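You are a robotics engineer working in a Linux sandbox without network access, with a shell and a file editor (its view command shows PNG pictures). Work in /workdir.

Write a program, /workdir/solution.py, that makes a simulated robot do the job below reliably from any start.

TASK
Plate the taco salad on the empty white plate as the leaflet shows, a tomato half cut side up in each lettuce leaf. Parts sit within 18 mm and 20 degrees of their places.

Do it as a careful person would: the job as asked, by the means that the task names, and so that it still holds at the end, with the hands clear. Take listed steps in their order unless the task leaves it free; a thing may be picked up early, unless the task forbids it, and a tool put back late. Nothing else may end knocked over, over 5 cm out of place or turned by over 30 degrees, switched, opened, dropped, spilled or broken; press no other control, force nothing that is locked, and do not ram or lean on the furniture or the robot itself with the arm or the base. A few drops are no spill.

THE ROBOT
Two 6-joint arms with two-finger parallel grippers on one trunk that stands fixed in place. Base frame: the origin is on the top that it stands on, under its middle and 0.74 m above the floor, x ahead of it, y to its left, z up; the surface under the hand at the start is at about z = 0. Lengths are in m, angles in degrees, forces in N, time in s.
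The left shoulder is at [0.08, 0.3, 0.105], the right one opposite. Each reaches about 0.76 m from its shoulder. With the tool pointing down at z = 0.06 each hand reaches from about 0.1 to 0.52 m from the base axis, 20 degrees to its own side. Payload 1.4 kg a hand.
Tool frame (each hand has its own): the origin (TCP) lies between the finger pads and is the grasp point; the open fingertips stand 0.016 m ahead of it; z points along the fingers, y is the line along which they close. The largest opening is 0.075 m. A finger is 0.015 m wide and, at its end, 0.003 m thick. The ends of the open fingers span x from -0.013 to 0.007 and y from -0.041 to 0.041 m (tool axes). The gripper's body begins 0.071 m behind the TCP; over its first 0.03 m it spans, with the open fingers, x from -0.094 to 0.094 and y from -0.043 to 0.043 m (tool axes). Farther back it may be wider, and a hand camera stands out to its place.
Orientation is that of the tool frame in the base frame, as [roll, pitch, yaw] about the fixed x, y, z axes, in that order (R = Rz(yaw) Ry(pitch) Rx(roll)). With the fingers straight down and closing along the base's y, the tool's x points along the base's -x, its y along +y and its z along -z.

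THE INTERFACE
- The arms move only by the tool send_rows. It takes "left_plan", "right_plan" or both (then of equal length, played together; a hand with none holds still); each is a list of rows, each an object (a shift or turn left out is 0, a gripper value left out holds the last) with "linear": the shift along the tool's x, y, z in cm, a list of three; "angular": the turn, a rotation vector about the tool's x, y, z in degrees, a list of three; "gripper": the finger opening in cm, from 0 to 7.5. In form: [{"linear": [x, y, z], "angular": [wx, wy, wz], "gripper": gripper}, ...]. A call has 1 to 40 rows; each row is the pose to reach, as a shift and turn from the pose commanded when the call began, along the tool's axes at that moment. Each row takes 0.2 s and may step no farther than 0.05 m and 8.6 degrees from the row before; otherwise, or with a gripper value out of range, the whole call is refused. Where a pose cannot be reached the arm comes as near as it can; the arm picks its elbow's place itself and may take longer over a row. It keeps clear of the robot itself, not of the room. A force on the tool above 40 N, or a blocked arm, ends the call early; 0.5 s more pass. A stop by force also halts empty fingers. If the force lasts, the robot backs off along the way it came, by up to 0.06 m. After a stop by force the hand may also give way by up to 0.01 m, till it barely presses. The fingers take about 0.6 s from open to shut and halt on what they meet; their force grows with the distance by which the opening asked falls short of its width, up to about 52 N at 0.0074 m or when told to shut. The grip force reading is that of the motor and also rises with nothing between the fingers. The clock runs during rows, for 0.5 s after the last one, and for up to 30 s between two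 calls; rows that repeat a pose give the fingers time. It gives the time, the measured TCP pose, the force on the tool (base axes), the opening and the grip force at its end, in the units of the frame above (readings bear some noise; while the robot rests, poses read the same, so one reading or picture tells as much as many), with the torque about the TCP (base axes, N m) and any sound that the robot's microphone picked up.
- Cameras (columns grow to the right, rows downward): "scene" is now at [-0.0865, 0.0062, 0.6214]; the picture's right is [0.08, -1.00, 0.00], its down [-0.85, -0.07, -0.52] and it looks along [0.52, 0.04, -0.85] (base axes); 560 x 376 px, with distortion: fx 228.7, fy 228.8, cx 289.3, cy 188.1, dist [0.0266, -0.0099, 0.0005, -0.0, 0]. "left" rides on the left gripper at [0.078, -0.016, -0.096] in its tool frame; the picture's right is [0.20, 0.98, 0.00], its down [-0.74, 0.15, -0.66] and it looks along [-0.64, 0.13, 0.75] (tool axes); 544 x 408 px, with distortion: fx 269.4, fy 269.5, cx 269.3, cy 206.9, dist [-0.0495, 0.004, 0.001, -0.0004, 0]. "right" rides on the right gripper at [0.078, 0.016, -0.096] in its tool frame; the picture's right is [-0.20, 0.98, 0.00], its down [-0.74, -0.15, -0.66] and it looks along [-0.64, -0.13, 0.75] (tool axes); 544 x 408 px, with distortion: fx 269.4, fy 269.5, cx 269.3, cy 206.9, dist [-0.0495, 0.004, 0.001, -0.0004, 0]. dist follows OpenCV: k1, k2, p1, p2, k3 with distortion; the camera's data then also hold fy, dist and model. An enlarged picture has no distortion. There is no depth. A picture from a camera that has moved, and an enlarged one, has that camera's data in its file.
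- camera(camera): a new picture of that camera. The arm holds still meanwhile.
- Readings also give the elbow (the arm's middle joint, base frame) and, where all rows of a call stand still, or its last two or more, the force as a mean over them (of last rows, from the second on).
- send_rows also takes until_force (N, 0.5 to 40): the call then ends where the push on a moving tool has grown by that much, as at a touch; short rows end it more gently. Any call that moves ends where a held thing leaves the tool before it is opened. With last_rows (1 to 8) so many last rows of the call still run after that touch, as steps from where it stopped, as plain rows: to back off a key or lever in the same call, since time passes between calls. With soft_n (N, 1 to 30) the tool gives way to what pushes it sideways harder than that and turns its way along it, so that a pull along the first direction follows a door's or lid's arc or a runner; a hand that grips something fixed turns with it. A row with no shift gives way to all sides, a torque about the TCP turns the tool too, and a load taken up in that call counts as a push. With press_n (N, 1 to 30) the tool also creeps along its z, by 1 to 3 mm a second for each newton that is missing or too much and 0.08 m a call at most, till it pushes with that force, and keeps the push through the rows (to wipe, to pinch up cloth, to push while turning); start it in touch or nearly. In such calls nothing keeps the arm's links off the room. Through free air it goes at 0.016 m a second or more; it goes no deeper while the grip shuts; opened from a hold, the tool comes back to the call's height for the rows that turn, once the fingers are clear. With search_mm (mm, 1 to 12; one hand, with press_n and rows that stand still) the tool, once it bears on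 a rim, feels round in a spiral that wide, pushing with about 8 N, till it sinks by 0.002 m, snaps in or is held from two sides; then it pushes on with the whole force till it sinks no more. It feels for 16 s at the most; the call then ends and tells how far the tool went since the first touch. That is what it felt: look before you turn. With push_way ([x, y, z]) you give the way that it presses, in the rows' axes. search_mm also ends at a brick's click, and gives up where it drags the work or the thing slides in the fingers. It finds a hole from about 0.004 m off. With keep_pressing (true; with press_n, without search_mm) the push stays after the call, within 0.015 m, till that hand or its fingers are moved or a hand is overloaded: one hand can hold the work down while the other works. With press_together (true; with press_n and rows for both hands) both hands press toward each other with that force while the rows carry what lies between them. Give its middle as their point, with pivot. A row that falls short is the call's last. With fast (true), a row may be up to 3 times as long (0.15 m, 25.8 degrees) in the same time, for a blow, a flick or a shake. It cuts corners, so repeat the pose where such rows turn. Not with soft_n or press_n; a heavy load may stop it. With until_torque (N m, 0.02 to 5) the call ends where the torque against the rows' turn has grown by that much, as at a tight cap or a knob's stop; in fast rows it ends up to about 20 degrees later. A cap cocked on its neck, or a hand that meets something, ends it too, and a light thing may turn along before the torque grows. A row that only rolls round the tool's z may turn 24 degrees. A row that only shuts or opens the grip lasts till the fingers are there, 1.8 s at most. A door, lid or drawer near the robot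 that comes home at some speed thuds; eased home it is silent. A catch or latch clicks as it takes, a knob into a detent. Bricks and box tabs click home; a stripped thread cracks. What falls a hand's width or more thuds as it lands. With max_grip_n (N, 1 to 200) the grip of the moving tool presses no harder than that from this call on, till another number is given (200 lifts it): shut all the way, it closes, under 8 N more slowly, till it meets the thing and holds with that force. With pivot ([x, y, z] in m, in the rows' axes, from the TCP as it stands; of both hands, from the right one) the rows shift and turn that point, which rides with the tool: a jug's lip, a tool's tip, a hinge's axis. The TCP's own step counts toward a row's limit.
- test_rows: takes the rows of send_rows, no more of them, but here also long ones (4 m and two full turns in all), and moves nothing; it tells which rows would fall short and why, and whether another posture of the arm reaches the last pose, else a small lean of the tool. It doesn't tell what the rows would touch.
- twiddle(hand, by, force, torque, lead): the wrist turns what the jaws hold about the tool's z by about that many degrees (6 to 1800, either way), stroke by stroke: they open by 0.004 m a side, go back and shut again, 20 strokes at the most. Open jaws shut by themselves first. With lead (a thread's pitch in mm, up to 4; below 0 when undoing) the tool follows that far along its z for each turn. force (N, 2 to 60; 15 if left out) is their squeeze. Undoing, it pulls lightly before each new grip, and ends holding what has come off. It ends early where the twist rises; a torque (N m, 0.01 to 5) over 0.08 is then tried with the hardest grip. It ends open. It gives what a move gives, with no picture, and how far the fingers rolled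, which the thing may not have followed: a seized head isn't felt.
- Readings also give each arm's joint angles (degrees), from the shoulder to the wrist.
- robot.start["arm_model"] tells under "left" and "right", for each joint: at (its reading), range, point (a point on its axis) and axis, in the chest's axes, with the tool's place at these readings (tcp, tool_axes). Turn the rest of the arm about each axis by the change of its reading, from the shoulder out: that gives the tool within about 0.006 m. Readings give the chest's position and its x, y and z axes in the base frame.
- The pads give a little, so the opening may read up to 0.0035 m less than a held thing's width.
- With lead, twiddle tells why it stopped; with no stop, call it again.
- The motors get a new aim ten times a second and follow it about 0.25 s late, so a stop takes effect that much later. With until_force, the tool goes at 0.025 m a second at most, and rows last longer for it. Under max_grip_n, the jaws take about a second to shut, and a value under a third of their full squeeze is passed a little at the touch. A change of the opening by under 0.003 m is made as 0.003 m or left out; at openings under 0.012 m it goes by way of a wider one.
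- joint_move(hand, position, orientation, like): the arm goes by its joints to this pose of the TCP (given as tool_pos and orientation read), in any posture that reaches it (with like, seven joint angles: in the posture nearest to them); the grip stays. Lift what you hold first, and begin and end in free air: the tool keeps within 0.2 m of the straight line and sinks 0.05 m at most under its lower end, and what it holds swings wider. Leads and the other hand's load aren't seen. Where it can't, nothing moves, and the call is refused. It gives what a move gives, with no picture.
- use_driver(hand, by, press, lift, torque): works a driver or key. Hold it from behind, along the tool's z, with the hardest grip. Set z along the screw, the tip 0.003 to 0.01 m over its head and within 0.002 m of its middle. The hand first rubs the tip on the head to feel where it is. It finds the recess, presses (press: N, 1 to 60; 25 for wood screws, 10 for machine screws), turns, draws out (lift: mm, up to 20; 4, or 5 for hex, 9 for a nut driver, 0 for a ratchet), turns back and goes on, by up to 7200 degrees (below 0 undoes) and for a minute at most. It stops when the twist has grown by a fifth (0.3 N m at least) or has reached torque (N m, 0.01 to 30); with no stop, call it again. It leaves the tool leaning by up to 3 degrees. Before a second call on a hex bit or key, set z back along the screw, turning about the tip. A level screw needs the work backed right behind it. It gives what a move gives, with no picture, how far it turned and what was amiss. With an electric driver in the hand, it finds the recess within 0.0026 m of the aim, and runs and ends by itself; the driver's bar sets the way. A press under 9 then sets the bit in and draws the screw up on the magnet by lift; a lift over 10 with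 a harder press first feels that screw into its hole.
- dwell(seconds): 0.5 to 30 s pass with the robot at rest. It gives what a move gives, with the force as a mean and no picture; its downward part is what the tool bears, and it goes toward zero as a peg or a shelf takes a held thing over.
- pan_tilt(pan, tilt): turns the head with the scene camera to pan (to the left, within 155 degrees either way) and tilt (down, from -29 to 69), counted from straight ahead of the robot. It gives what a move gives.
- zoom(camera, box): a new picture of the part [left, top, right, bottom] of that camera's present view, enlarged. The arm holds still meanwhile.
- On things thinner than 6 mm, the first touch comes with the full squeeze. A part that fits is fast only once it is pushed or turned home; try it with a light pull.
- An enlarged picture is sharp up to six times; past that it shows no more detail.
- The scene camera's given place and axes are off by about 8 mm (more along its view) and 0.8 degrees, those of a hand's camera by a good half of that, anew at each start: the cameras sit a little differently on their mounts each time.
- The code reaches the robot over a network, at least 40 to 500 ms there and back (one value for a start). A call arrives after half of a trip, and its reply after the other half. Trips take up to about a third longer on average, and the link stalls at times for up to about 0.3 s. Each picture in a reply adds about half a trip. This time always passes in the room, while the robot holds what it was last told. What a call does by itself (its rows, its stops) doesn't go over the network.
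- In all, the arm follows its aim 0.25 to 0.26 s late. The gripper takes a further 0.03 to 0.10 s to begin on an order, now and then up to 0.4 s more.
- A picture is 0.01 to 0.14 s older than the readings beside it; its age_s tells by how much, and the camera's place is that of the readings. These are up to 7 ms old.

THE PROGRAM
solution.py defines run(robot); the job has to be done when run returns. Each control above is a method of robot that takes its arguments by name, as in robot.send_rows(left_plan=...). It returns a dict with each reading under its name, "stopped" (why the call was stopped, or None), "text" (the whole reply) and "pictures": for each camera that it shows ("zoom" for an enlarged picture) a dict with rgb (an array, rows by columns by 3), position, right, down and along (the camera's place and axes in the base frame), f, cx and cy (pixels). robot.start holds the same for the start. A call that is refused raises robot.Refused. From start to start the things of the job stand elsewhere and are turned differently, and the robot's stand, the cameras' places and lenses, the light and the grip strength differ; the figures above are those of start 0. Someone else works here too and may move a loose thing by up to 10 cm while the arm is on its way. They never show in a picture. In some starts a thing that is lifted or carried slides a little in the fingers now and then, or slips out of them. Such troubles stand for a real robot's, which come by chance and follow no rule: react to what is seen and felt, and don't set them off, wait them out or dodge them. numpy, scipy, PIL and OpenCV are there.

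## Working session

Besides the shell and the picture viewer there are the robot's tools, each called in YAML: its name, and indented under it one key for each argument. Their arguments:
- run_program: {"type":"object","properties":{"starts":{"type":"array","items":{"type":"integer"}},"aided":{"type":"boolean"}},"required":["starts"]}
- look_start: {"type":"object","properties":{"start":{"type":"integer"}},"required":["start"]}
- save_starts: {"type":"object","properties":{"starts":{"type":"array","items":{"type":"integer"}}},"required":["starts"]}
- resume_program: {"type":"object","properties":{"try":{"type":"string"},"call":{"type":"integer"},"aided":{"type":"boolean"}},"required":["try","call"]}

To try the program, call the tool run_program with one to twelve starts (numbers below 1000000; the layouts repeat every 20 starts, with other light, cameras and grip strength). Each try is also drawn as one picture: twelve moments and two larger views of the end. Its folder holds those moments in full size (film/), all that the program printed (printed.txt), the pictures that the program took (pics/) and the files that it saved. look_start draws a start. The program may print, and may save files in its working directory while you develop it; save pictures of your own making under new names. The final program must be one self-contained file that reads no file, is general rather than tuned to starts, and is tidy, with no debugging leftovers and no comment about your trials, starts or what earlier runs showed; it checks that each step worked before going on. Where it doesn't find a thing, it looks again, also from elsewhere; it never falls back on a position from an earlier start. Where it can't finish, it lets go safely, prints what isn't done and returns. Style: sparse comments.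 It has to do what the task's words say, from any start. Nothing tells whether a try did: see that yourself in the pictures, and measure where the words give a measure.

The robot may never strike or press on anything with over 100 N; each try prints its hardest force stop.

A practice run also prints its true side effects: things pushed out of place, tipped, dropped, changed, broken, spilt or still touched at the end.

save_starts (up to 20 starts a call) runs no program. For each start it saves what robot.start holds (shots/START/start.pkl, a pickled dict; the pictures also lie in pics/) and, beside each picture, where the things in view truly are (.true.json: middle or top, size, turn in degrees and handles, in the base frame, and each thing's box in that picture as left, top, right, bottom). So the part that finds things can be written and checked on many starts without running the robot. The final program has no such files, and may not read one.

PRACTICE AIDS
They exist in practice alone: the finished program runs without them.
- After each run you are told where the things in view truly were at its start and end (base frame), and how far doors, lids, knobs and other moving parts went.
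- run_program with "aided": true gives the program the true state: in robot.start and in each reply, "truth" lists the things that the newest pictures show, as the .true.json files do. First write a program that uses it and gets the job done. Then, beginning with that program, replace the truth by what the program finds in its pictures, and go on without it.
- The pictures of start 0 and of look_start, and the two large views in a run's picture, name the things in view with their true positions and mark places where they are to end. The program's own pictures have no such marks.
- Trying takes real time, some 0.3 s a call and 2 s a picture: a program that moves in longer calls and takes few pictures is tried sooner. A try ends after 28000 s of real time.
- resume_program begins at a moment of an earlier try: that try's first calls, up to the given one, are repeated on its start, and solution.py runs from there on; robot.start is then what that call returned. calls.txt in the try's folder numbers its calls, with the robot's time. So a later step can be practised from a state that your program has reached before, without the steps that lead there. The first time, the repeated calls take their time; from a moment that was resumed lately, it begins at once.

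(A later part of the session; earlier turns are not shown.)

```bash
cd /workdir; cat build.sh; wc -l src/*.py dev/*.py; cat src/a_base.py src/b_arm.py
```

```text
#!/bin/sh
cd /workdir
if [ "$1" = final ]; then cat src/*.py | grep -v '#D$' > solution.py; else cat src/*.py dev/spy.py > solution.py; fi
python -m py_compile solution.py
  200 src/a_base.py
  182 src/b_arm.py
  211 src/c_vision.py
  145 src/d_calib.py
  163 src/e_table.py
  170 src/f_plan.py
  250 src/g_main.py
   66 dev/camfit.py
   24 dev/crops.py
   62 dev/data_main.py
    7 dev/ed.py
   29 dev/jfit.py
   42 dev/kin.py
   31 dev/lib.py
   27 dev/rect.py
   67 dev/spy.py
   17 dev/t_cal.py
   23 dev/t_det.py
   27 dev/t_fit.py
   28 dev/t_plan.py
   53 dev/t_shape.py
   23 dev/tips.py
   46 dev/truecam.py
    9 dev/v.py
 1902 total
"""Plates the taco salad as the leaflet shows."""
import cv2
import numpy as np
from scipy.ndimage import map_coordinates
from scipy.optimize import least_squares
from scipy.spatial.transform import Rotation

DEG = np.pi / 180
UP = np.array([0.0, 0.0, 1.0])
DOWN = np.diag([-1.0, 1.0, -1.0])


# ---------------------------------------------------------------- geometry

def rot(vector):
    vector = np.asarray(vector, float)
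    if vector.ndim == 1:
        return cv2.Rodrigues(vector)[0]
    return Rotation.from_rotvec(vector).as_matrix()


def rotvec(matrix):
    return Rotation.from_matrix(matrix).as_rotvec()


def rot_z(angle):
    return rot(np.multiply.outer(angle, UP))


def pose(R=None, p=(0.0, 0.0, 0.0)):
    R, p = np.eye(3) if R is None else R, np.asarray(p, float)
    T = np.zeros(np.broadcast_shapes(R.shape[:-2], p.shape[:-1]) + (4, 4))
    T[..., :3, :3], T[..., :3, 3], T[..., 3, 3] = R, p, 1.0
    return T


def inv(T):
    return np.linalg.inv(T)


def apply(T, points):
    moved = points @ T[..., :3, :3].swapaxes(-1, -2)
    return moved + (T[:3, 3] if T.ndim == 2 else T[..., None, :3, 3])


def shifted(T, by):
    return pose(p=by) @ T


def nudged(T, x):
    """T shifted by x[:3] and turned about its own origin by x[3:6], both in base axes."""
    return pose(rot(x[..., 3:6]) @ T[:3, :3], T[:3, 3] + x[..., :3])


def wrap(angle, period=2 * np.pi):
    return (angle + period / 2) % period - period / 2


def heading(angle):
    return np.stack([np.cos(angle), np.sin(angle), np.zeros_like(angle)], -1)


def swing(axis):
    """The shortest turn that takes the vertical to this axis."""
    across = np.cross(UP, axis)
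    size = np.linalg.norm(across, axis=-1, keepdims=True)
    return across / np.maximum(size, 1e-9) * np.arctan2(size, axis[..., 2:])


def tilt_of(T):
    return np.arccos(np.clip(T[..., 2, 2], -1, 1))


def yaw_of(T):
    R = rot(-swing(T[:3, 2])) @ T[:3, :3]
    return np.arctan2(R[1, 0], R[0, 0])


def gap(a, b):
    """The distance between two poses, seen from above."""
    return np.linalg.norm(a[:2, 3] - b[:2, 3])


def ring(a, z, b=None, count=48):
    t = np.linspace(0, 2 * np.pi, count, endpoint=False)
    return np.stack([a * np.cos(t), (a if b is None else b) * np.sin(t), np.full(count, z)], 1)


class View:
    """A picture with its camera's lens and pose."""

    def __init__(self, picture, white=None):
        self.rgb, self.white = picture['rgb'], white
        self.size = np.array(self.rgb.shape[1::-1])
        self.focal = np.array([picture['f'], picture.get('fy', picture['f'])])
        self.centre = np.array([picture['cx'], picture['cy']])
        self.dist = np.array(picture.get('dist', np.zeros(5)), float)
        axes = np.array([picture['right'], picture['down'], picture['along']]).T
        self.given = self.T = pose(rot(rotvec(axes)), picture['position'])
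        self.blocked = np.zeros(self.rgb.shape[:2], bool)

    def flat(self, points, T=None):
        """Base-frame points on the camera's image plane at unit depth."""
        T = self.T if T is None else T
        local = (points - T[:3, 3]) @ T[:3, :3]
        return local[..., :2] / np.maximum(local[..., 2:], 0.01)

    def project(self, points, T=None):
        xy = self.flat(points, T)
        x, y = xy[..., 0], xy[..., 1]
        r2 = np.minimum(x * x + y * y, 2.5)
        k1, k2, p1, p2, k3 = self.dist
        radial = 1 + r2 * (k1 + r2 * (k2 + r2 * k3))
        bent = np.stack([x * radial + 2 * p1 * x * y + p2 * (r2 + 2 * x * x),
                         y * radial + 2 * p2 * x * y + p1 * (r2 + 2 * y * y)], -1)
        return bent * self.focal + self.centre

    def unbend(self, pixels):
        xy = (np.asarray(pixels, float).reshape(-1, 1, 2) - self.centre) / self.focal
        return cv2.undistortPoints(xy, np.eye(3), self.dist)[:, 0]

    def rays(self, pixels):
        xy = self.unbend(pixels)
        return np.c_[xy, np.ones(len(xy))] @ self.T[:3, :3].T

    def on_level(self, pixels, z):
        rays = self.rays(pixels)
        return self.T[:3, 3] + rays * (z - self.T[2, 3]) / np.minimum(rays[:, 2:], -0.02)

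    def box(self, points):
        pixels = self.project(points)
        low = np.clip(pixels.min(0), 0, self.size - 40)
        return [int(edge) for edge in (*low, *np.clip(pixels.max(0), low + 40, self.size))]

    def cover(self, points):
        """The pixels that the convex hull of these points covers."""
        mask = np.zeros(self.rgb.shape[:2], np.uint8)
        pixels = np.clip(self.project(points), -8000, 8000).round().astype(np.int32)
        return cv2.fillConvexPoly(mask, cv2.convexHull(pixels), 1).astype(bool)


# -------------------------------------------------------------- kinematics

class Chain:
    """Forward and closed-form inverse kinematics of one arm."""

    USED = [0, 1, 3, 4, 5, 6]
    SQUARE = np.array([0, 0, 90, 90, 90, 0]) * DEG

    def __init__(self, start, side):
        model = start['arm_model'][side]
        chest = pose(np.array(start['chest axes']).T, start['chest position'])
        self.at = np.radians(model['at'])[self.USED]
        self.limits = np.radians(model['range'])[self.USED]
        self.points = apply(chest, np.array(model['point'])[self.USED])
        axes = np.array(model['axis'])[self.USED] @ chest[:3, :3].T
        self.axes = axes / np.linalg.norm(axes, axis=1, keepdims=True)
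        self.tool = chest @ pose(rot(rotvec(np.array(model['tool_axes']).T)), model['tcp'])

        links = self.links(self.SQUARE)
        points = np.array([apply(T, p) for T, p in zip(links, self.points)])
        axes = np.array([T[:3, :3] @ a for T, a in zip(links, self.axes)])
        self.signs = np.sign(axes.sum(1))
        self.base = points[0] * [1, 1, 0]
        wrist = np.array([points[5, 0], points[5, 1], points[4, 2]])
        self.wrist = apply(inv(links[-1] @ self.tool), wrist)
        plane = [complex(p[0] - self.base[0], p[2]) for p in (*points[1:4], wrist)]
        self.shoulder, (self.upper, self.fore, self.last) = plane[0], np.diff(plane)

    def links(self, q):
        T, result = np.eye(4), []
        for R, p in zip(rot(self.axes * (q - self.at)[:, None]), self.points):
            T = T @ pose(R, p - R @ p)
            result.append(T)
        return result

    def forward(self, q):
        return self.links(q)[-1] @ self.tool

    def azimuth(self, T):
        w = T[..., :3, :3] @ self.wrist + T[..., :3, 3] - self.base
        return np.arctan2(w[..., 1], w[..., 0])

    def inverse(self, T):
        w = T[..., :3, :3] @ self.wrist + T[..., :3, 3] - self.base
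        azimuth = np.arctan2(w[..., 1], w[..., 0])
        R = rot_z(-azimuth) @ T[..., :3, :3] @ DOWN
        pitch = np.arctan2(R[..., 0, 2], R[..., 2, 2])
        sway = -np.arcsin(np.clip(R[..., 1, 2], -1, 1))
        roll = np.arctan2(R[..., 1, 0], R[..., 1, 1])
        span = np.hypot(w[..., 0], w[..., 1]) + 1j * w[..., 2] - self.last * np.exp(-1j * pitch) - self.shoulder
        a, b = abs(self.upper), abs(self.fore)
        bend = np.arccos(np.clip((abs(span) ** 2 - a * a - b * b) / (2 * a * b), -1, 1))
        lift = np.angle(self.upper * (a + b * np.exp(-1j * bend)) / span)
        elbow = bend - np.angle(self.upper / self.fore)
        turns = np.stack([azimuth, lift, elbow, pitch - lift - elbow, sway, roll], -1)
        return self.SQUARE + self.signs * turns

    def margin(self, q):
        return np.minimum(q - self.limits[:, 0], self.limits[:, 1] - q).min(-1)


# -------------------------------------------------------------------- arms

class Trouble(Exception):
    pass


def finger_points(opening, side):
    sections = [(0.016, -0.008, 0.006, 0.003), (0.006, -0.014, 0.007, 0.0042), (-0.004, -0.02, 0.007, 0.0054),
                (-0.016, -0.027, 0.008, 0.007), (-0.026, -0.033, 0.009, 0.0105), (-0.036, -0.039, 0.01, 0.014),
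                (-0.047, -0.045, 0.011, 0.018), (-0.06, -0.052, 0.014, 0.023)]
    return np.array([[x, side * (opening / 2 + out), z] for z, back, front, thick in sections
                     for x, out in ((back, 0), (back, thick), ((back + front) / 2, thick), (front, thick), (front, 0))])


RAIL = np.array([[x, y, -0.071] for x in np.linspace(-0.09, 0.016, 5) for y in (-0.06, 0, 0.06)])
BODY = np.vstack([RAIL] + [[[x, y, z] for y in (-0.032, 0, 0.032)]
                           for x, z in ((0.066, -0.08), (0.1, -0.1), (-0.125, -0.15), (-0.16, -0.15))])


class Head:
    """The scene camera."""

    def __init__(self, robot):
        self.robot, self.seat, self.white, self.view = robot, np.eye(4), None, None

    def look(self):
        self.view = View(self.robot.camera(camera='scene')['pictures']['scene'], self.white)
        self.view.T = self.view.given @ self.seat
        return self.view

    def zoom(self, points):
        view = View(self.robot.zoom(camera='scene', box=self.view.box(points))['pictures']['zoom'], self.white)
        view.T = self.view.given @ self.seat @ inv(self.view.given) @ view.given
        return view


class Arm:
    """One arm. Poses given to it and read from it are true ones, by its calibration."""

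    def __init__(self, robot, side):
        self.robot, self.side = robot, side
        self.chain = Chain(robot.start, side)
        self.offsets = np.zeros(6)
        self.take(robot.start)
        self.aim = self.read
        self.lens = View(robot.start['pictures'][side])
        self.mount = self.lens.T = inv(self.read) @ self.lens.given
        self.seat, self.white = np.eye(4), None
        self.reserve = 4 * DEG
        self.parked = False

    def take(self, reply):
        R = Rotation.from_euler('xyz', reply[self.side + '_orientation'], degrees=True).as_matrix()
        self.read = pose(R, reply[self.side + '_tool_pos'])
        self.width = reply[self.side + '_gripper_width']
        self.reply = reply

    def true_pose(self, read, offsets):
        q = self.chain.inverse(read)
        return self.chain.forward(q + offsets) @ inv(self.chain.forward(q)) @ read

    @property
    def tool(self):
        return self.true_pose(self.read, self.offsets)

    def look(self, points=None):
        """A view from the hand, enlarged on these points if any are given."""
        if points is None:
            picture = self.robot.camera(camera=self.side)['pictures'][self.side]
        else:
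            box = self.lens.box(apply(inv(self.tool @ self.seat), points))
            picture = self.robot.zoom(camera=self.side, box=box)['pictures']['zoom']
        view = View(picture, self.white)
        view.T = self.tool @ self.seat @ inv(self.read) @ view.given
        if self.white is not None:
            own = view.cover(apply(self.tool, RAIL))
            for side in (-1, 1):
                own |= view.cover(apply(self.tool, finger_points(self.width, side)))
            dark = (blurred(view.rgb, 0.8) / self.white).max(2) < 0.3
            view.blocked = grown(grown(own, view.focal[0] / 40) & dark, view.focal[0] / 130)
        return view

    def slack(self, T):
        """How far the wrist and the elbow, and how far all joints, stay from their limits."""
        q = self.chain.inverse(T)
        stretch = np.minimum(self.chain.limits[3, 1] - np.maximum(q[..., 3], q[..., 3] - self.offsets[3] - DEG),
                             (q[..., 2] - self.chain.limits[2, 0]) / 3) - self.reserve
        rest = np.minimum(self.chain.margin(q), self.chain.margin(q - self.offsets)) - 3 * DEG
        return stretch, np.minimum(stretch, rest)

    def leaned(self, T):
        """The poses T, leaned outward just as far as the wrist needs to reach them."""
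        result = T.reshape(-1, 4, 4).copy()
        for _ in range(90):
            short = self.slack(result)[0] < 0
            if not short.any():
                break
            axis = heading(self.chain.azimuth(result[short]) - np.pi / 2)
            result[short, :3, :3] = rot(axis * DEG / 2) @ result[short, :3, :3]
        return result.reshape(T.shape)

    def between(self, A, B):
        """Close-set poses from A to B, along a line that keeps off the arm's foot."""
        t = np.linspace(0, 1, 60)
        ends = []
        for T in (A, B):
            x, y, z = T[:3, 3] - self.chain.base
            local = pose(rot_z(-np.arctan2(y, x)) @ T[:3, :3] @ DOWN)
            ends.append(np.r_[np.arctan2(y, x), np.hypot(x, y), z, yaw_of(local), swing(local[:3, 2])])
        (a0, r0, z0), (a1, r1, z1) = ends[0][:3], ends[1][:3]
        mix = ends[0] + np.outer(t, ends[1] - ends[0])
        sweep = np.clip(abs(a1 - a0), 1e-4, 3.0)
        radius = r0 * r1 * np.sin(sweep) / (r0 * np.sin(t * sweep) + r1 * np.sin((1 - t) * sweep))
        radius = np.maximum(radius, min(r0, r1, 0.26))
        R = rot_z(mix[:, 0]) @ rot(mix[:, 4:]) @ rot_z(mix[:, 3]) @ DOWN
        return pose(R, self.chain.base + heading(mix[:, 0]) * radius[:, None] + np.outer(mix[:, 2], UP))

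    def send(self, poses, grip=None, **options):
        """Plays these poses, given as the motors read them. Tells whether all were played."""
        for first in range(0, len(poses), 40):
            steps = inv(self.aim) @ np.array(poses[first:first + 40])
            rows = [{'linear': (T[:3, 3] * 100).tolist(), 'angular': np.degrees(rotvec(T[:3, :3])).tolist()}
                    for T in steps]
            if grip is not None:
                for row in rows:
                    row['gripper'] = float(np.clip(grip * 100, 0, 7.5))
            reply = self.robot.send_rows(**{self.side + '_plan': rows}, **options)
            self.take(reply)
            if reply['stopped'] or 'out of reach' in reply['text']:
                self.aim = self.read
                return False
            self.aim = self.aim @ steps[-1]
        return True

    def move(self, *goals, speed=0.2, grip=None, **options):
        """Goes through these poses with a soft start and stop. Tells whether it got there."""
        here = self.true_pose(self.aim, self.offsets)
        path = np.concatenate([self.between(A, B) for A, B in zip((here, *goals), goals)])
        path = self.leaned(path)
        q = self.chain.inverse(path) - self.offsets
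        steps = inv(path[:-1]) @ path[1:]
        rows = np.maximum(np.linalg.norm(steps[:, :3, 3], axis=1) / (0.2 * speed),
                          np.linalg.norm(rotvec(steps[:, :3, :3]), axis=1) / (7.5 * DEG))
        along = np.r_[0, np.cumsum(rows + 1e-9)]
        count = int(along[-1]) + 3
        pace = np.minimum(1, 0.4 * np.minimum(np.arange(count) + 1, count - np.arange(count)))
        marks = np.cumsum(pace) / pace.sum() * along[-1]
        q = np.stack([np.interp(marks, along, joint) for joint in q.T], 1)
        self.parked = False
        return self.send([self.chain.forward(row) for row in q], grip, **options)

    def approach(self, goal, back):
        """Comes slowly onto the goal, taking out the error that shows at a stop shortly before it."""
        near = shifted(goal, back)
        if not self.move(near, speed=0.1):
            return False
        miss = self.tool[:3, 3] - near[:3, 3]
        log('  miss', miss * 1e3, np.degrees(rotvec(self.tool[:3, :3] @ near[:3, :3].T)))  #D
        if np.linalg.norm(miss) > 0.015 or not self.move(shifted(goal, -miss), speed=0.04):
            return False
        rest = self.tool[:3, 3] - goal[:3, 3]
        log('  at', rest * 1e3, self.reply[self.side + '_contact_force'], self.reply['stopped'])  #D
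        if np.abs(rest).max() > 0.0025:
            self.move(shifted(goal, -miss - np.clip(rest, -0.004, 0.004)), speed=0.04)
            log('  then', (self.tool[:3, 3] - goal[:3, 3]) * 1e3)  #D
        return True

    def rise(self, height):
        self.move(shifted(self.tool, UP * max(0.005, height - self.tool[2, 3])))

    def grip(self, opening, force=None):
        self.send([self.aim], opening, **({'max_grip_n': force} if force else {}))

    def park(self):
        out = np.sign(self.chain.base[1]) * np.pi / 2
        spot = self.chain.base + 0.28 * heading(out) + 0.16 * UP
        if not self.parked:
            here = self.tool
            self.parked = self.move(shifted(here, UP * max(0, 0.12 - here[2, 3])), pose(rot_z(out) @ DOWN, spot),
                                    speed=0.22)
```

```bash
cd /workdir; cat src/c_vision.py src/e_table.py
```

```text
# ------------------------------------------------------------------ shapes

def lime_skin(along, arc):
    x, turn = (v.ravel() for v in np.meshgrid(along, arc))
    radius = 0.0245 * np.sqrt(1 - (x / 0.029) ** 2)
    normals = np.stack([x * 0.64, radius * np.cos(turn), radius * np.sin(turn)], 1)
    return np.stack([x, normals[:, 1] - 0.012, normals[:, 2] - 0.012], 1), normals / 0.024


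def lime_flesh():
    side = np.array([[x, -0.012, z] for x in np.linspace(-0.016, 0.016, 5) for z in (-0.009, -0.002, 0.004)])
    ends = np.array([[x, y, z] for x in (-0.021, 0.021) for y, z in ((-0.009, -0.009), (-0.009, 0), (0, -0.009))])
    normals = [[0, -1, 0]] * len(side) + [[0, 0, -1]] * len(side) + (np.sign(ends) * [1, 0, 0]).tolist()
    return np.vstack([side, side[:, [0, 2, 1]], ends]), np.array(normals)


def patch(z, *radii):
    points = np.vstack([ring(radius, z, count=12) for radius in radii])
    return points, np.tile(UP, (len(points), 1))


RIM = ring(0.0548 + 0.0042 * np.cos(np.arange(80) * np.pi / 5), 0.0265, count=80)
POT = np.vstack([ring(0.0225, 0.015, count=24), ring(0.0215, -0.015, count=24)])
POT_MOUTH = ring(0.0197, 0.0136, count=32)
SHAPES = {
    'bowl': np.vstack([RIM, ring(0.047, 0.0), ring(0.032, -0.027)]),
    'leaf': np.vstack([ring(0.0424, 0.0103, 0.0231, 40), ring(0.037, -0.002, 0.0205, 24), ring(0.022, -0.0105, 0.012, 12)]),
    'tomato': np.vstack([ring(0.0153, 0.008, count=32)] + [ring(0.0146 * np.cos(t), 0.008 - 0.0164 * np.sin(t), count=20)
                                                            for t in (0.3, 0.6, 0.9, 1.2, 1.5)]),
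    'sour cream': POT,
    'salsa': POT,
    'lime': np.vstack([lime_skin(np.linspace(-0.021, 0.021, 11), np.linspace(0, np.pi / 2, 8))[0],
                       [[-0.021, -0.012, -0.012], [0.021, -0.012, -0.012]]]),
}
OUTLINES = {'leaf': ('leafy', SHAPES['leaf']), 'lime': ('leafy', SHAPES['lime']), 'tomato': ('ripe', SHAPES['tomato']),
            'salsa': ('ripe', POT_MOUTH), 'sour cream': ('white', POT_MOUTH)}
MARKS = {
    'leaf': [('leafy', patch(0.002, 0.006, 0.015))],
    'lime': [('skin', lime_skin(np.linspace(-0.017, 0.017, 5), np.linspace(0.2, 1.37, 5))), ('flesh', lime_flesh())],
    'tomato': [('core', patch(0.008, 0.0015)), ('red', patch(0.008, 0.0135))],
    'salsa': [('dark', patch(0.015, 0.0212)), ('ripe', patch(0.012, 0.006, 0.014))],
    'sour cream': [('blue', patch(0.015, 0.0212)), ('white', patch(0.012, 0.006, 0.014))],
}
LIMITS = {'bowl': 1, 'leaf': 1, 'lime': 1, 'tomato': 1, 'salsa': 1, 'sour cream': 1}


# ------------------------------------------------------------------ vision

WAYS = ring(1, 0, count=28)[:, :2].astype(np.float32)
RANDOM = np.random.default_rng(0)


def grown(mask, by):
    size = 2 * max(int(round(by)), 0) + 1
    return cv2.dilate(mask.astype(np.uint8), cv2.getStructuringElement(cv2.MORPH_ELLIPSE, (size, size))) > 0


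def shrunk(mask, by):
    return ~grown(~mask, by)


def filled(mask):
    mask = mask.astype(np.uint8)
    contours = cv2.findContours(mask, cv2.RETR_EXTERNAL, cv2.CHAIN_APPROX_SIMPLE)[0]
    return cv2.drawContours(mask, contours, -1, 1, -1) > 0


def blobs(mask, least=1):
    count, labels, stats, _ = cv2.connectedComponentsWithStats(mask.astype(np.uint8))
    return [labels == i for i in range(1, count) if stats[i, cv2.CC_STAT_AREA] >= least]


def depth_inside(mask):
    return cv2.distanceTransform(mask.astype(np.uint8), cv2.DIST_L2, cv2.DIST_MASK_PRECISE)


def blurred(field, sigma):
    return cv2.GaussianBlur(field.astype(np.float32), (0, 0), max(sigma, 0.5))


def sample(field, pixels):
    flat = pixels.reshape(-1, pixels.shape[-2], 2).astype(np.float32)
    return cv2.remap(field, flat, None, cv2.INTER_LINEAR, borderValue=np.nan).reshape(pixels.shape[:-1])


def colours(view, scale):
    """Masks of the colours that tell the things apart; scale is in pixels a metre."""
    balanced = blurred(view.rgb, 0.0003 * scale) / view.white.astype(np.float32)
    hue, sat, value = cv2.split(cv2.cvtColor(balanced, cv2.COLOR_RGB2HSV))
    hue = np.where(hue > 320, hue - 360, hue)
    green = (hue > 57) & (hue < 150) & (sat > 0.17) & (value > 0.12) & ~view.blocked
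    red = (hue < 24) & (sat > 0.55) & (value > 0.2) & ~view.blocked
    ripe = filled(red)
    pale = blurred(balanced[..., 2] / (balanced[..., 0] + 0.01), 0.0007 * scale)
    skin = green & (sat > 0.7) & (hue > 72)
    return {
        'green': green,
        'leafy': filled(green | ripe & grown(green, 0.004 * scale)),
        'skin': skin,
        'flesh': green & ~skin,
        'red': red,
        'ripe': ripe,
        'core': shrunk(ripe, 0.001 * scale) & (pale > np.median(pale[red] if red.any() else 1) + 0.1),
        'blue': (hue > 190) & (hue < 250) & (sat > 0.25) & (value > 0.08),
        'dark': ~red & (value < 0.3),
        'meat': blurred(balanced[..., 1], 0.001 * scale) < 0.25,
        'white': (sat < 0.24) & (value > 0.3),
        'wood': (hue > 26) & (hue < 50) & (sat > 0.4),
    }


def search(cost, T, spread, rounds=18, count=160):
    """The cheapest pose near T, by drawing poses ever closer round the best ones."""
    mean, cover = np.zeros(6), np.eye(6)
    for _ in range(rounds):
        drawn = RANDOM.multivariate_normal(mean, cover, count, method='cholesky')
        best = drawn[np.argsort(cost(nudged(T, drawn * spread)))[:count // 8]]
        cover = 0.35 * cover + 0.65 * (best - mean).T @ (best - mean) / len(best) + 1e-8 * np.eye(6)
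        mean = best.mean(0)
    return nudged(T, mean * spread)


class Matcher:
    """Tells how badly poses of a part fit a view: 0 is a perfect fit, 1 is none."""

    def __init__(self, view, near):
        self.view, self.lenient = view, False
        self.scale = view.focal[0] / max((near - view.T[:3, 3]) @ view.T[:3, 2], 0.05)
        self.masks = colours(view, self.scale)
        red, green, blue = cv2.split(np.log(blurred(view.rgb, 0.0004 * self.scale) + 4))
        self.whole = {'tan': red - blue, 'light': red + green}
        self.hide([])

    def hide(self, parts):
        """Leaves out what these parts cover."""
        self.hidden, self.fields = self.view.blocked.copy(), {}
        for part in parts:
            self.hidden |= grown(self.view.cover(part.points), 0.001 * self.scale)

    def field(self, name):
        """The distance into a mask in metres; not a number where the view is blocked."""
        if name not in self.whole:
            mask = self.masks[name]
            signed = np.where(mask, depth_inside(mask) - 0.5, 0.5 - depth_inside(~mask)) / self.scale
            self.whole[name] = np.clip(signed, -1, 1)
        if name not in self.fields:
            self.fields[name] = np.where(self.hidden, np.nan, self.whole[name]).astype(np.float32)
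        return self.fields[name]

    def at(self, name, T, points):
        return sample(self.field(name), self.view.project(apply(T, points)))

    def eye(self, T):
        return (inv(T) @ self.view.T[:, 3])[:, :3]

    def mean(self, costs, weights=1.0):
        seen = np.isfinite(costs) * weights
        unseen = 0.3 + (0 if self.lenient else (weights - seen).sum(1))
        return ((np.nan_to_num(costs) * seen).sum(1) + 0.25 * unseen) / (seen.sum(1) + unseen)

    def in_sight(self, kind, T):
        """The share of the part that this view would show."""
        return np.isfinite(self.at('light', T, SHAPES[kind])).mean()

    def verdict(self, kind, T):
        """The misfit of what can be seen, in units of the most that a true match has."""
        self.lenient = True
        misfit = self.misfit(kind, T[None])[0]
        self.lenient = False
        return misfit / LIMITS[kind]

    def misfit(self, kind, T):
        if kind == 'bowl':
            return self.bowl_misfit(T)
        name, shape = OUTLINES[kind]
        pixels = self.view.project(apply(T, shape)).astype(np.float32)
        outline = np.take_along_axis(pixels, (pixels @ WAYS.T).argmax(1)[..., None], 1)
        off = np.abs(sample(self.field(name), np.hstack([outline, (outline + np.roll(outline, 1, 1)) / 2])))
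        total = self.mean(np.tanh(np.hypot(off, 0.0003) / 0.003) - 0.1)
        for name, (points, normals) in MARKS[kind]:
            rays = self.eye(T)[:, None] - points
            facing = np.clip(3 * (rays * normals).sum(2) / np.linalg.norm(rays, axis=2) - 0.3, 0, 1)
            total += 0.25 * self.mean(0.5 - 0.5 * np.tanh(self.at(name, T, points) / 0.0007 + 0.5), facing)
        return total

    def bowl_misfit(self, T):
        eye = self.eye(T)[:, None]

        def open_to_view(points):
            crossing = points + (eye - points) * (0.0265 - points[:, 2:]) / (eye[..., 2:] - points[:, 2:])
            return np.clip((0.052 - np.linalg.norm(crossing[..., :2], axis=2)) / 0.004, 0, 1)

        filling = np.vstack([ring(radius, 0.003, count=24) for radius in (0.024, 0.034, 0.041)])
        lettuce = filling[:48][filling[:48, 0] > 0.004] + 0.009 * UP
        meat = filling[filling[:, 0] < -0.008] + 0.002 * UP
        inside = lambda name, points: 0.5 + 0.5 * np.tanh(self.at(name, T, points) / 0.002)
        total = 0.3 * self.mean(np.abs(open_to_view(lettuce) - inside('green', lettuce)))
        total += 0.3 * self.mean(np.abs(open_to_view(meat) - inside('meat', meat)))
        total += 0.3 * self.mean(np.maximum(inside('meat', RIM), inside('green', RIM)))
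        pixels = self.view.project(apply(T, RIM))
        along = np.roll(pixels, -1, 1) - np.roll(pixels, 1, 1)
        across = along[..., ::-1] * [-1, 1] * self.scale / (np.linalg.norm(along, axis=2, keepdims=True) + 1e-9)
        beside = lambda name, by: sample(self.field(name), pixels + across * by)
        step = sum(beside('tan', -by) - beside('tan', by) for by in (0.0015, 0.004))
        ridge = 2 * beside('light', 0) - beside('light', 0.0025) - beside('light', -0.0025)
        rays = eye - RIM
        skyline = np.clip(2.5 - (rays[..., :2] * RIM[:, :2]).sum(2) / (0.011 * rays[..., 2]), 0, 1)
        total += 0.3 * self.mean(0.5 - 0.5 * np.tanh(step / 0.6), skyline)
        return total + 0.3 * self.mean(0.5 - 0.5 * np.tanh(ridge / 0.6))


# --------------------------------------------------------------- the table

STOCK = {'bowl': 1, 'salsa': 1, 'sour cream': 1, 'leaf': 3, 'lime': 2, 'tomato': 3}
SEEDS = {'bowl': ('green', 300, 0.04), 'salsa': ('ripe', 350, 0.03), 'sour cream': ('blue', 100, 0.027),
         'leaf': ('leafy', 700, 0.018), 'lime': ('leafy', 300, 0.016), 'tomato': ('ripe', 120, 0.015)}
TIPPING = {'bowl': 0.08, 'salsa': 0.08, 'sour cream': 0.08, 'leaf': 0.12, 'lime': 0.15, 'tomato': 0.4}
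LEAF_FLOOR = 0.003


class Part:
    def __init__(self, kind, T):
        self.kind, self.T = kind, T

    @property
    def points(self):
        return apply(self.T, SHAPES[self.kind])

    def surroundings(self, margin):
        return np.vstack([self.points + step for step in ring(margin, 0, count=4)])


def tipping_cost(kind, tilt):
    usual = tilt / TIPPING[kind]
    return 0.008 * np.minimum(usual, 4) + (0 if kind in ('tomato', 'lime') else 0.05 * np.maximum(usual - 4, 0) ** 2)


def holds(leaf, T):
    return leaf.kind == 'leaf' and np.linalg.norm(apply(inv(leaf.T), T[:3, 3])[:2] / (0.036, 0.018)) < 1


def resting(kind, T, level):
    """The poses T, raised or lowered till the part stands on this level."""
    return shifted(T, np.multiply.outer(level - apply(T, SHAPES[kind])[..., 2].min(-1), UP))


class Table:
    """What is known of the things on the table."""

    def __init__(self, head):
        self.head, self.plate, self.leaflet, self.parts = head, None, None, []

    @property
    def layout(self):
        return pose(self.leaflet[:3, :3], self.plate)

    def missing(self):
        return [kind for kind, count in STOCK.items() if sum(part.kind == kind for part in self.parts) < count]

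    def level(self, matcher, kind, T):
        """The height of what a part stands on, and how unsure that is."""
        if np.linalg.norm(T[:2, 3] - self.plate[:2]) < 0.135:
            return FLOOR + LEAF_FLOOR * (kind == 'tomato' and any(holds(part, T) for part in self.parts)), 0.002
        if kind in ('bowl', 'salsa', 'sour cream'):
            return 0.004, 0.004
        around = apply(T, SHAPES[kind] * [1.3, 1.3, 0]) * [1, 1, 0]
        pale = (matcher.at('white', pose(), around) > 0).sum()
        wood = (matcher.at('wood', pose(), around) > 0).sum()
        return (BOARD if pale > 2 * wood else 0.0), (0.002 if min(pale, wood) < 0.1 * (pale + wood) else 0.004)

    def fit(self, matcher, kind, T, reach, turn=0.2):
        """The pose of a standing part near T, and the verdict on it."""
        eye = matcher.view.T[:3, 3]
        matcher.hide([part for part in self.parts if not holds(part, T) and not holds(Part(kind, T), part.T)
                      and 0.03 < gap(part.T, T) < 0.16
                      and np.linalg.norm(part.T[:3, 3] - eye) < np.linalg.norm(T[:3, 3] - eye)])
        start = T
        for spread in (reach, 0.002):
            level, unsure = self.level(matcher, kind, T)

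            def cost(poses):
                rise = apply(poses, SHAPES[kind][::3])[..., 2].min(1) - level
                astray = np.linalg.norm(poses[:, :2, 3] - start[:2, 3], axis=1) / (2 * reach)
                return (matcher.misfit(kind, poses) + 0.008 * (rise / unsure) ** 2 + 0.01 * astray ** 2
                        + tipping_cost(kind, tilt_of(poses)))

            tip = TIPPING[kind] * (1 if spread == reach else 0.5)
            T = search(cost, T, np.array([spread, spread, 0.002, tip, tip, turn if spread == reach else 0.05]), 13)
        return T, matcher.verdict(kind, T)

    def track(self, matcher, part, reach, least=0.0):
        """Finds a known part again near where it was. Tells whether it is there."""
        T, verdict = self.fit(matcher, part.kind, part.T, reach)
        share = matcher.in_sight(part.kind, T)
        part.verdict = verdict, share  #D
        if verdict > 1 and share > 0.15 or share < least:
            return False
        if least or share > 0.75 or share > 0.15 and gap(T, part.T) > 0.007:
            part.T = T
        return True

    def possible(self, spot):
        ahead, aside, _ = apply(inv(self.leaflet), spot)
        return (ahead < 0 or abs(aside) > 0.26) and 0.06 < np.linalg.norm(spot[:2]) < 0.9 and spot[0] > -0.05

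    def detect(self, matcher):
        """Adds the parts that are still missing and show in this view."""
        view = matcher.view
        for kind in self.missing():
            name, least, height = SEEDS[kind]
            mask = filled(grown(matcher.masks[name], 0.001 * matcher.scale))
            for part in self.parts:
                if part.kind != 'leaf' or name != 'ripe':
                    mask &= ~grown(view.cover(part.points), 0.003 * matcher.scale)
            for blob in blobs(mask, least * 1e-6 * matcher.scale ** 2):
                thickest = np.unravel_index(depth_inside(blob).argmax(), blob.shape)[::-1]
                spots = view.on_level([np.argwhere(blob).mean(0)[::-1], thickest], height)
                if kind in self.missing() and self.possible(spots[0]):
                    self.try_at(matcher, kind, spots)

    def try_at(self, matcher, kind, spots):
        turns = rot_z(np.arange(24) * 15 * DEG)
        if kind == 'tomato':
            turns = np.concatenate([turns[::2] @ rot([tip, 0, 0]) for tip in (0.1, 0.8, 1.6, 3.0)])
        offsets = np.vstack([ring(radius, 0, count=8) for radius in (0.001, 0.006, 0.013, 0.025)])
        if kind == 'bowl':
            spots = spots - 0.007 * UP
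        poses = pose(turns[:, None, None], spots[:, None] + offsets).reshape(-1, 4, 4)
        poses = resting(kind, poses, 0.005)
        matcher.hide([])
        scores = matcher.misfit(kind, poses)
        if scores.min() < 0.85:
            T, verdict = self.fit(matcher, kind, poses[scores.argmin()], 0.005)
            log('  try', kind, T[:3, 3] * 1e3, round(scores.min(), 2), round(verdict, 2), round(matcher.in_sight(kind, T), 2), level=2)  #D
            whole = (np.abs(matcher.view.project(Part(kind, T).points) / matcher.view.size - 0.5) < 0.5).all()
            if verdict < 0.9 and whole and matcher.in_sight(kind, T) > 0.3:
                self.parts.append(Part(kind, T))
                self.parts[-1].verdict = verdict, 1  #D

    def follow_plate(self, view):
        """Takes the plate's place from this view. Gives how far it has moved."""
        plate = find_plate(view)
        if plate is None:
            return np.zeros(3)
        moved, self.plate = plate - self.plate, plate
        return moved

    def survey(self):
        """Looks at all parts from the head, and searches the table for those that aren't where they were."""
        self.follow_plate(self.head.look())
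        waiting = sorted(self.parts, key=lambda part: part.T[0, 3])
        centres = [self.plate]
        while centres:
            centre = centres.pop()
            near = [part for part in waiting if gap(part.T, pose(p=centre)) < 0.2]
            points = [part.surroundings(0.03) for part in near]
            view = self.head.zoom(np.vstack(points + [ring(0.165, 0.02) + centre] * (centre is self.plate)))
            if centre is self.plate:
                self.follow_plate(view)
            matcher = Matcher(view, centre)
            for part in near:
                waiting.remove(part)
                if not self.track(matcher, part, 0.005):
                    log('  lost', part.kind, part.T[:3, 3] * 1e3, part.verdict)  #D
                    self.parts.remove(part)
            self.detect(matcher)
            centres = [part.T[:3, 3] for part in waiting[:1]]
        for ahead, aside in ((0, -1), (0, 1), (-1, -1), (-1, 1), (-1, 0), (0, -2), (0, 2), (-1, -2), (-1, 2),
                             (1, -1.5), (1, 1.5)):
            if self.missing():
                centre = apply(self.layout, np.array([0.03 + 0.24 * ahead, 0.27 * aside, 0.02]))
                self.detect(Matcher(self.head.zoom(ring(0.2, 0) + centre), centre))
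```

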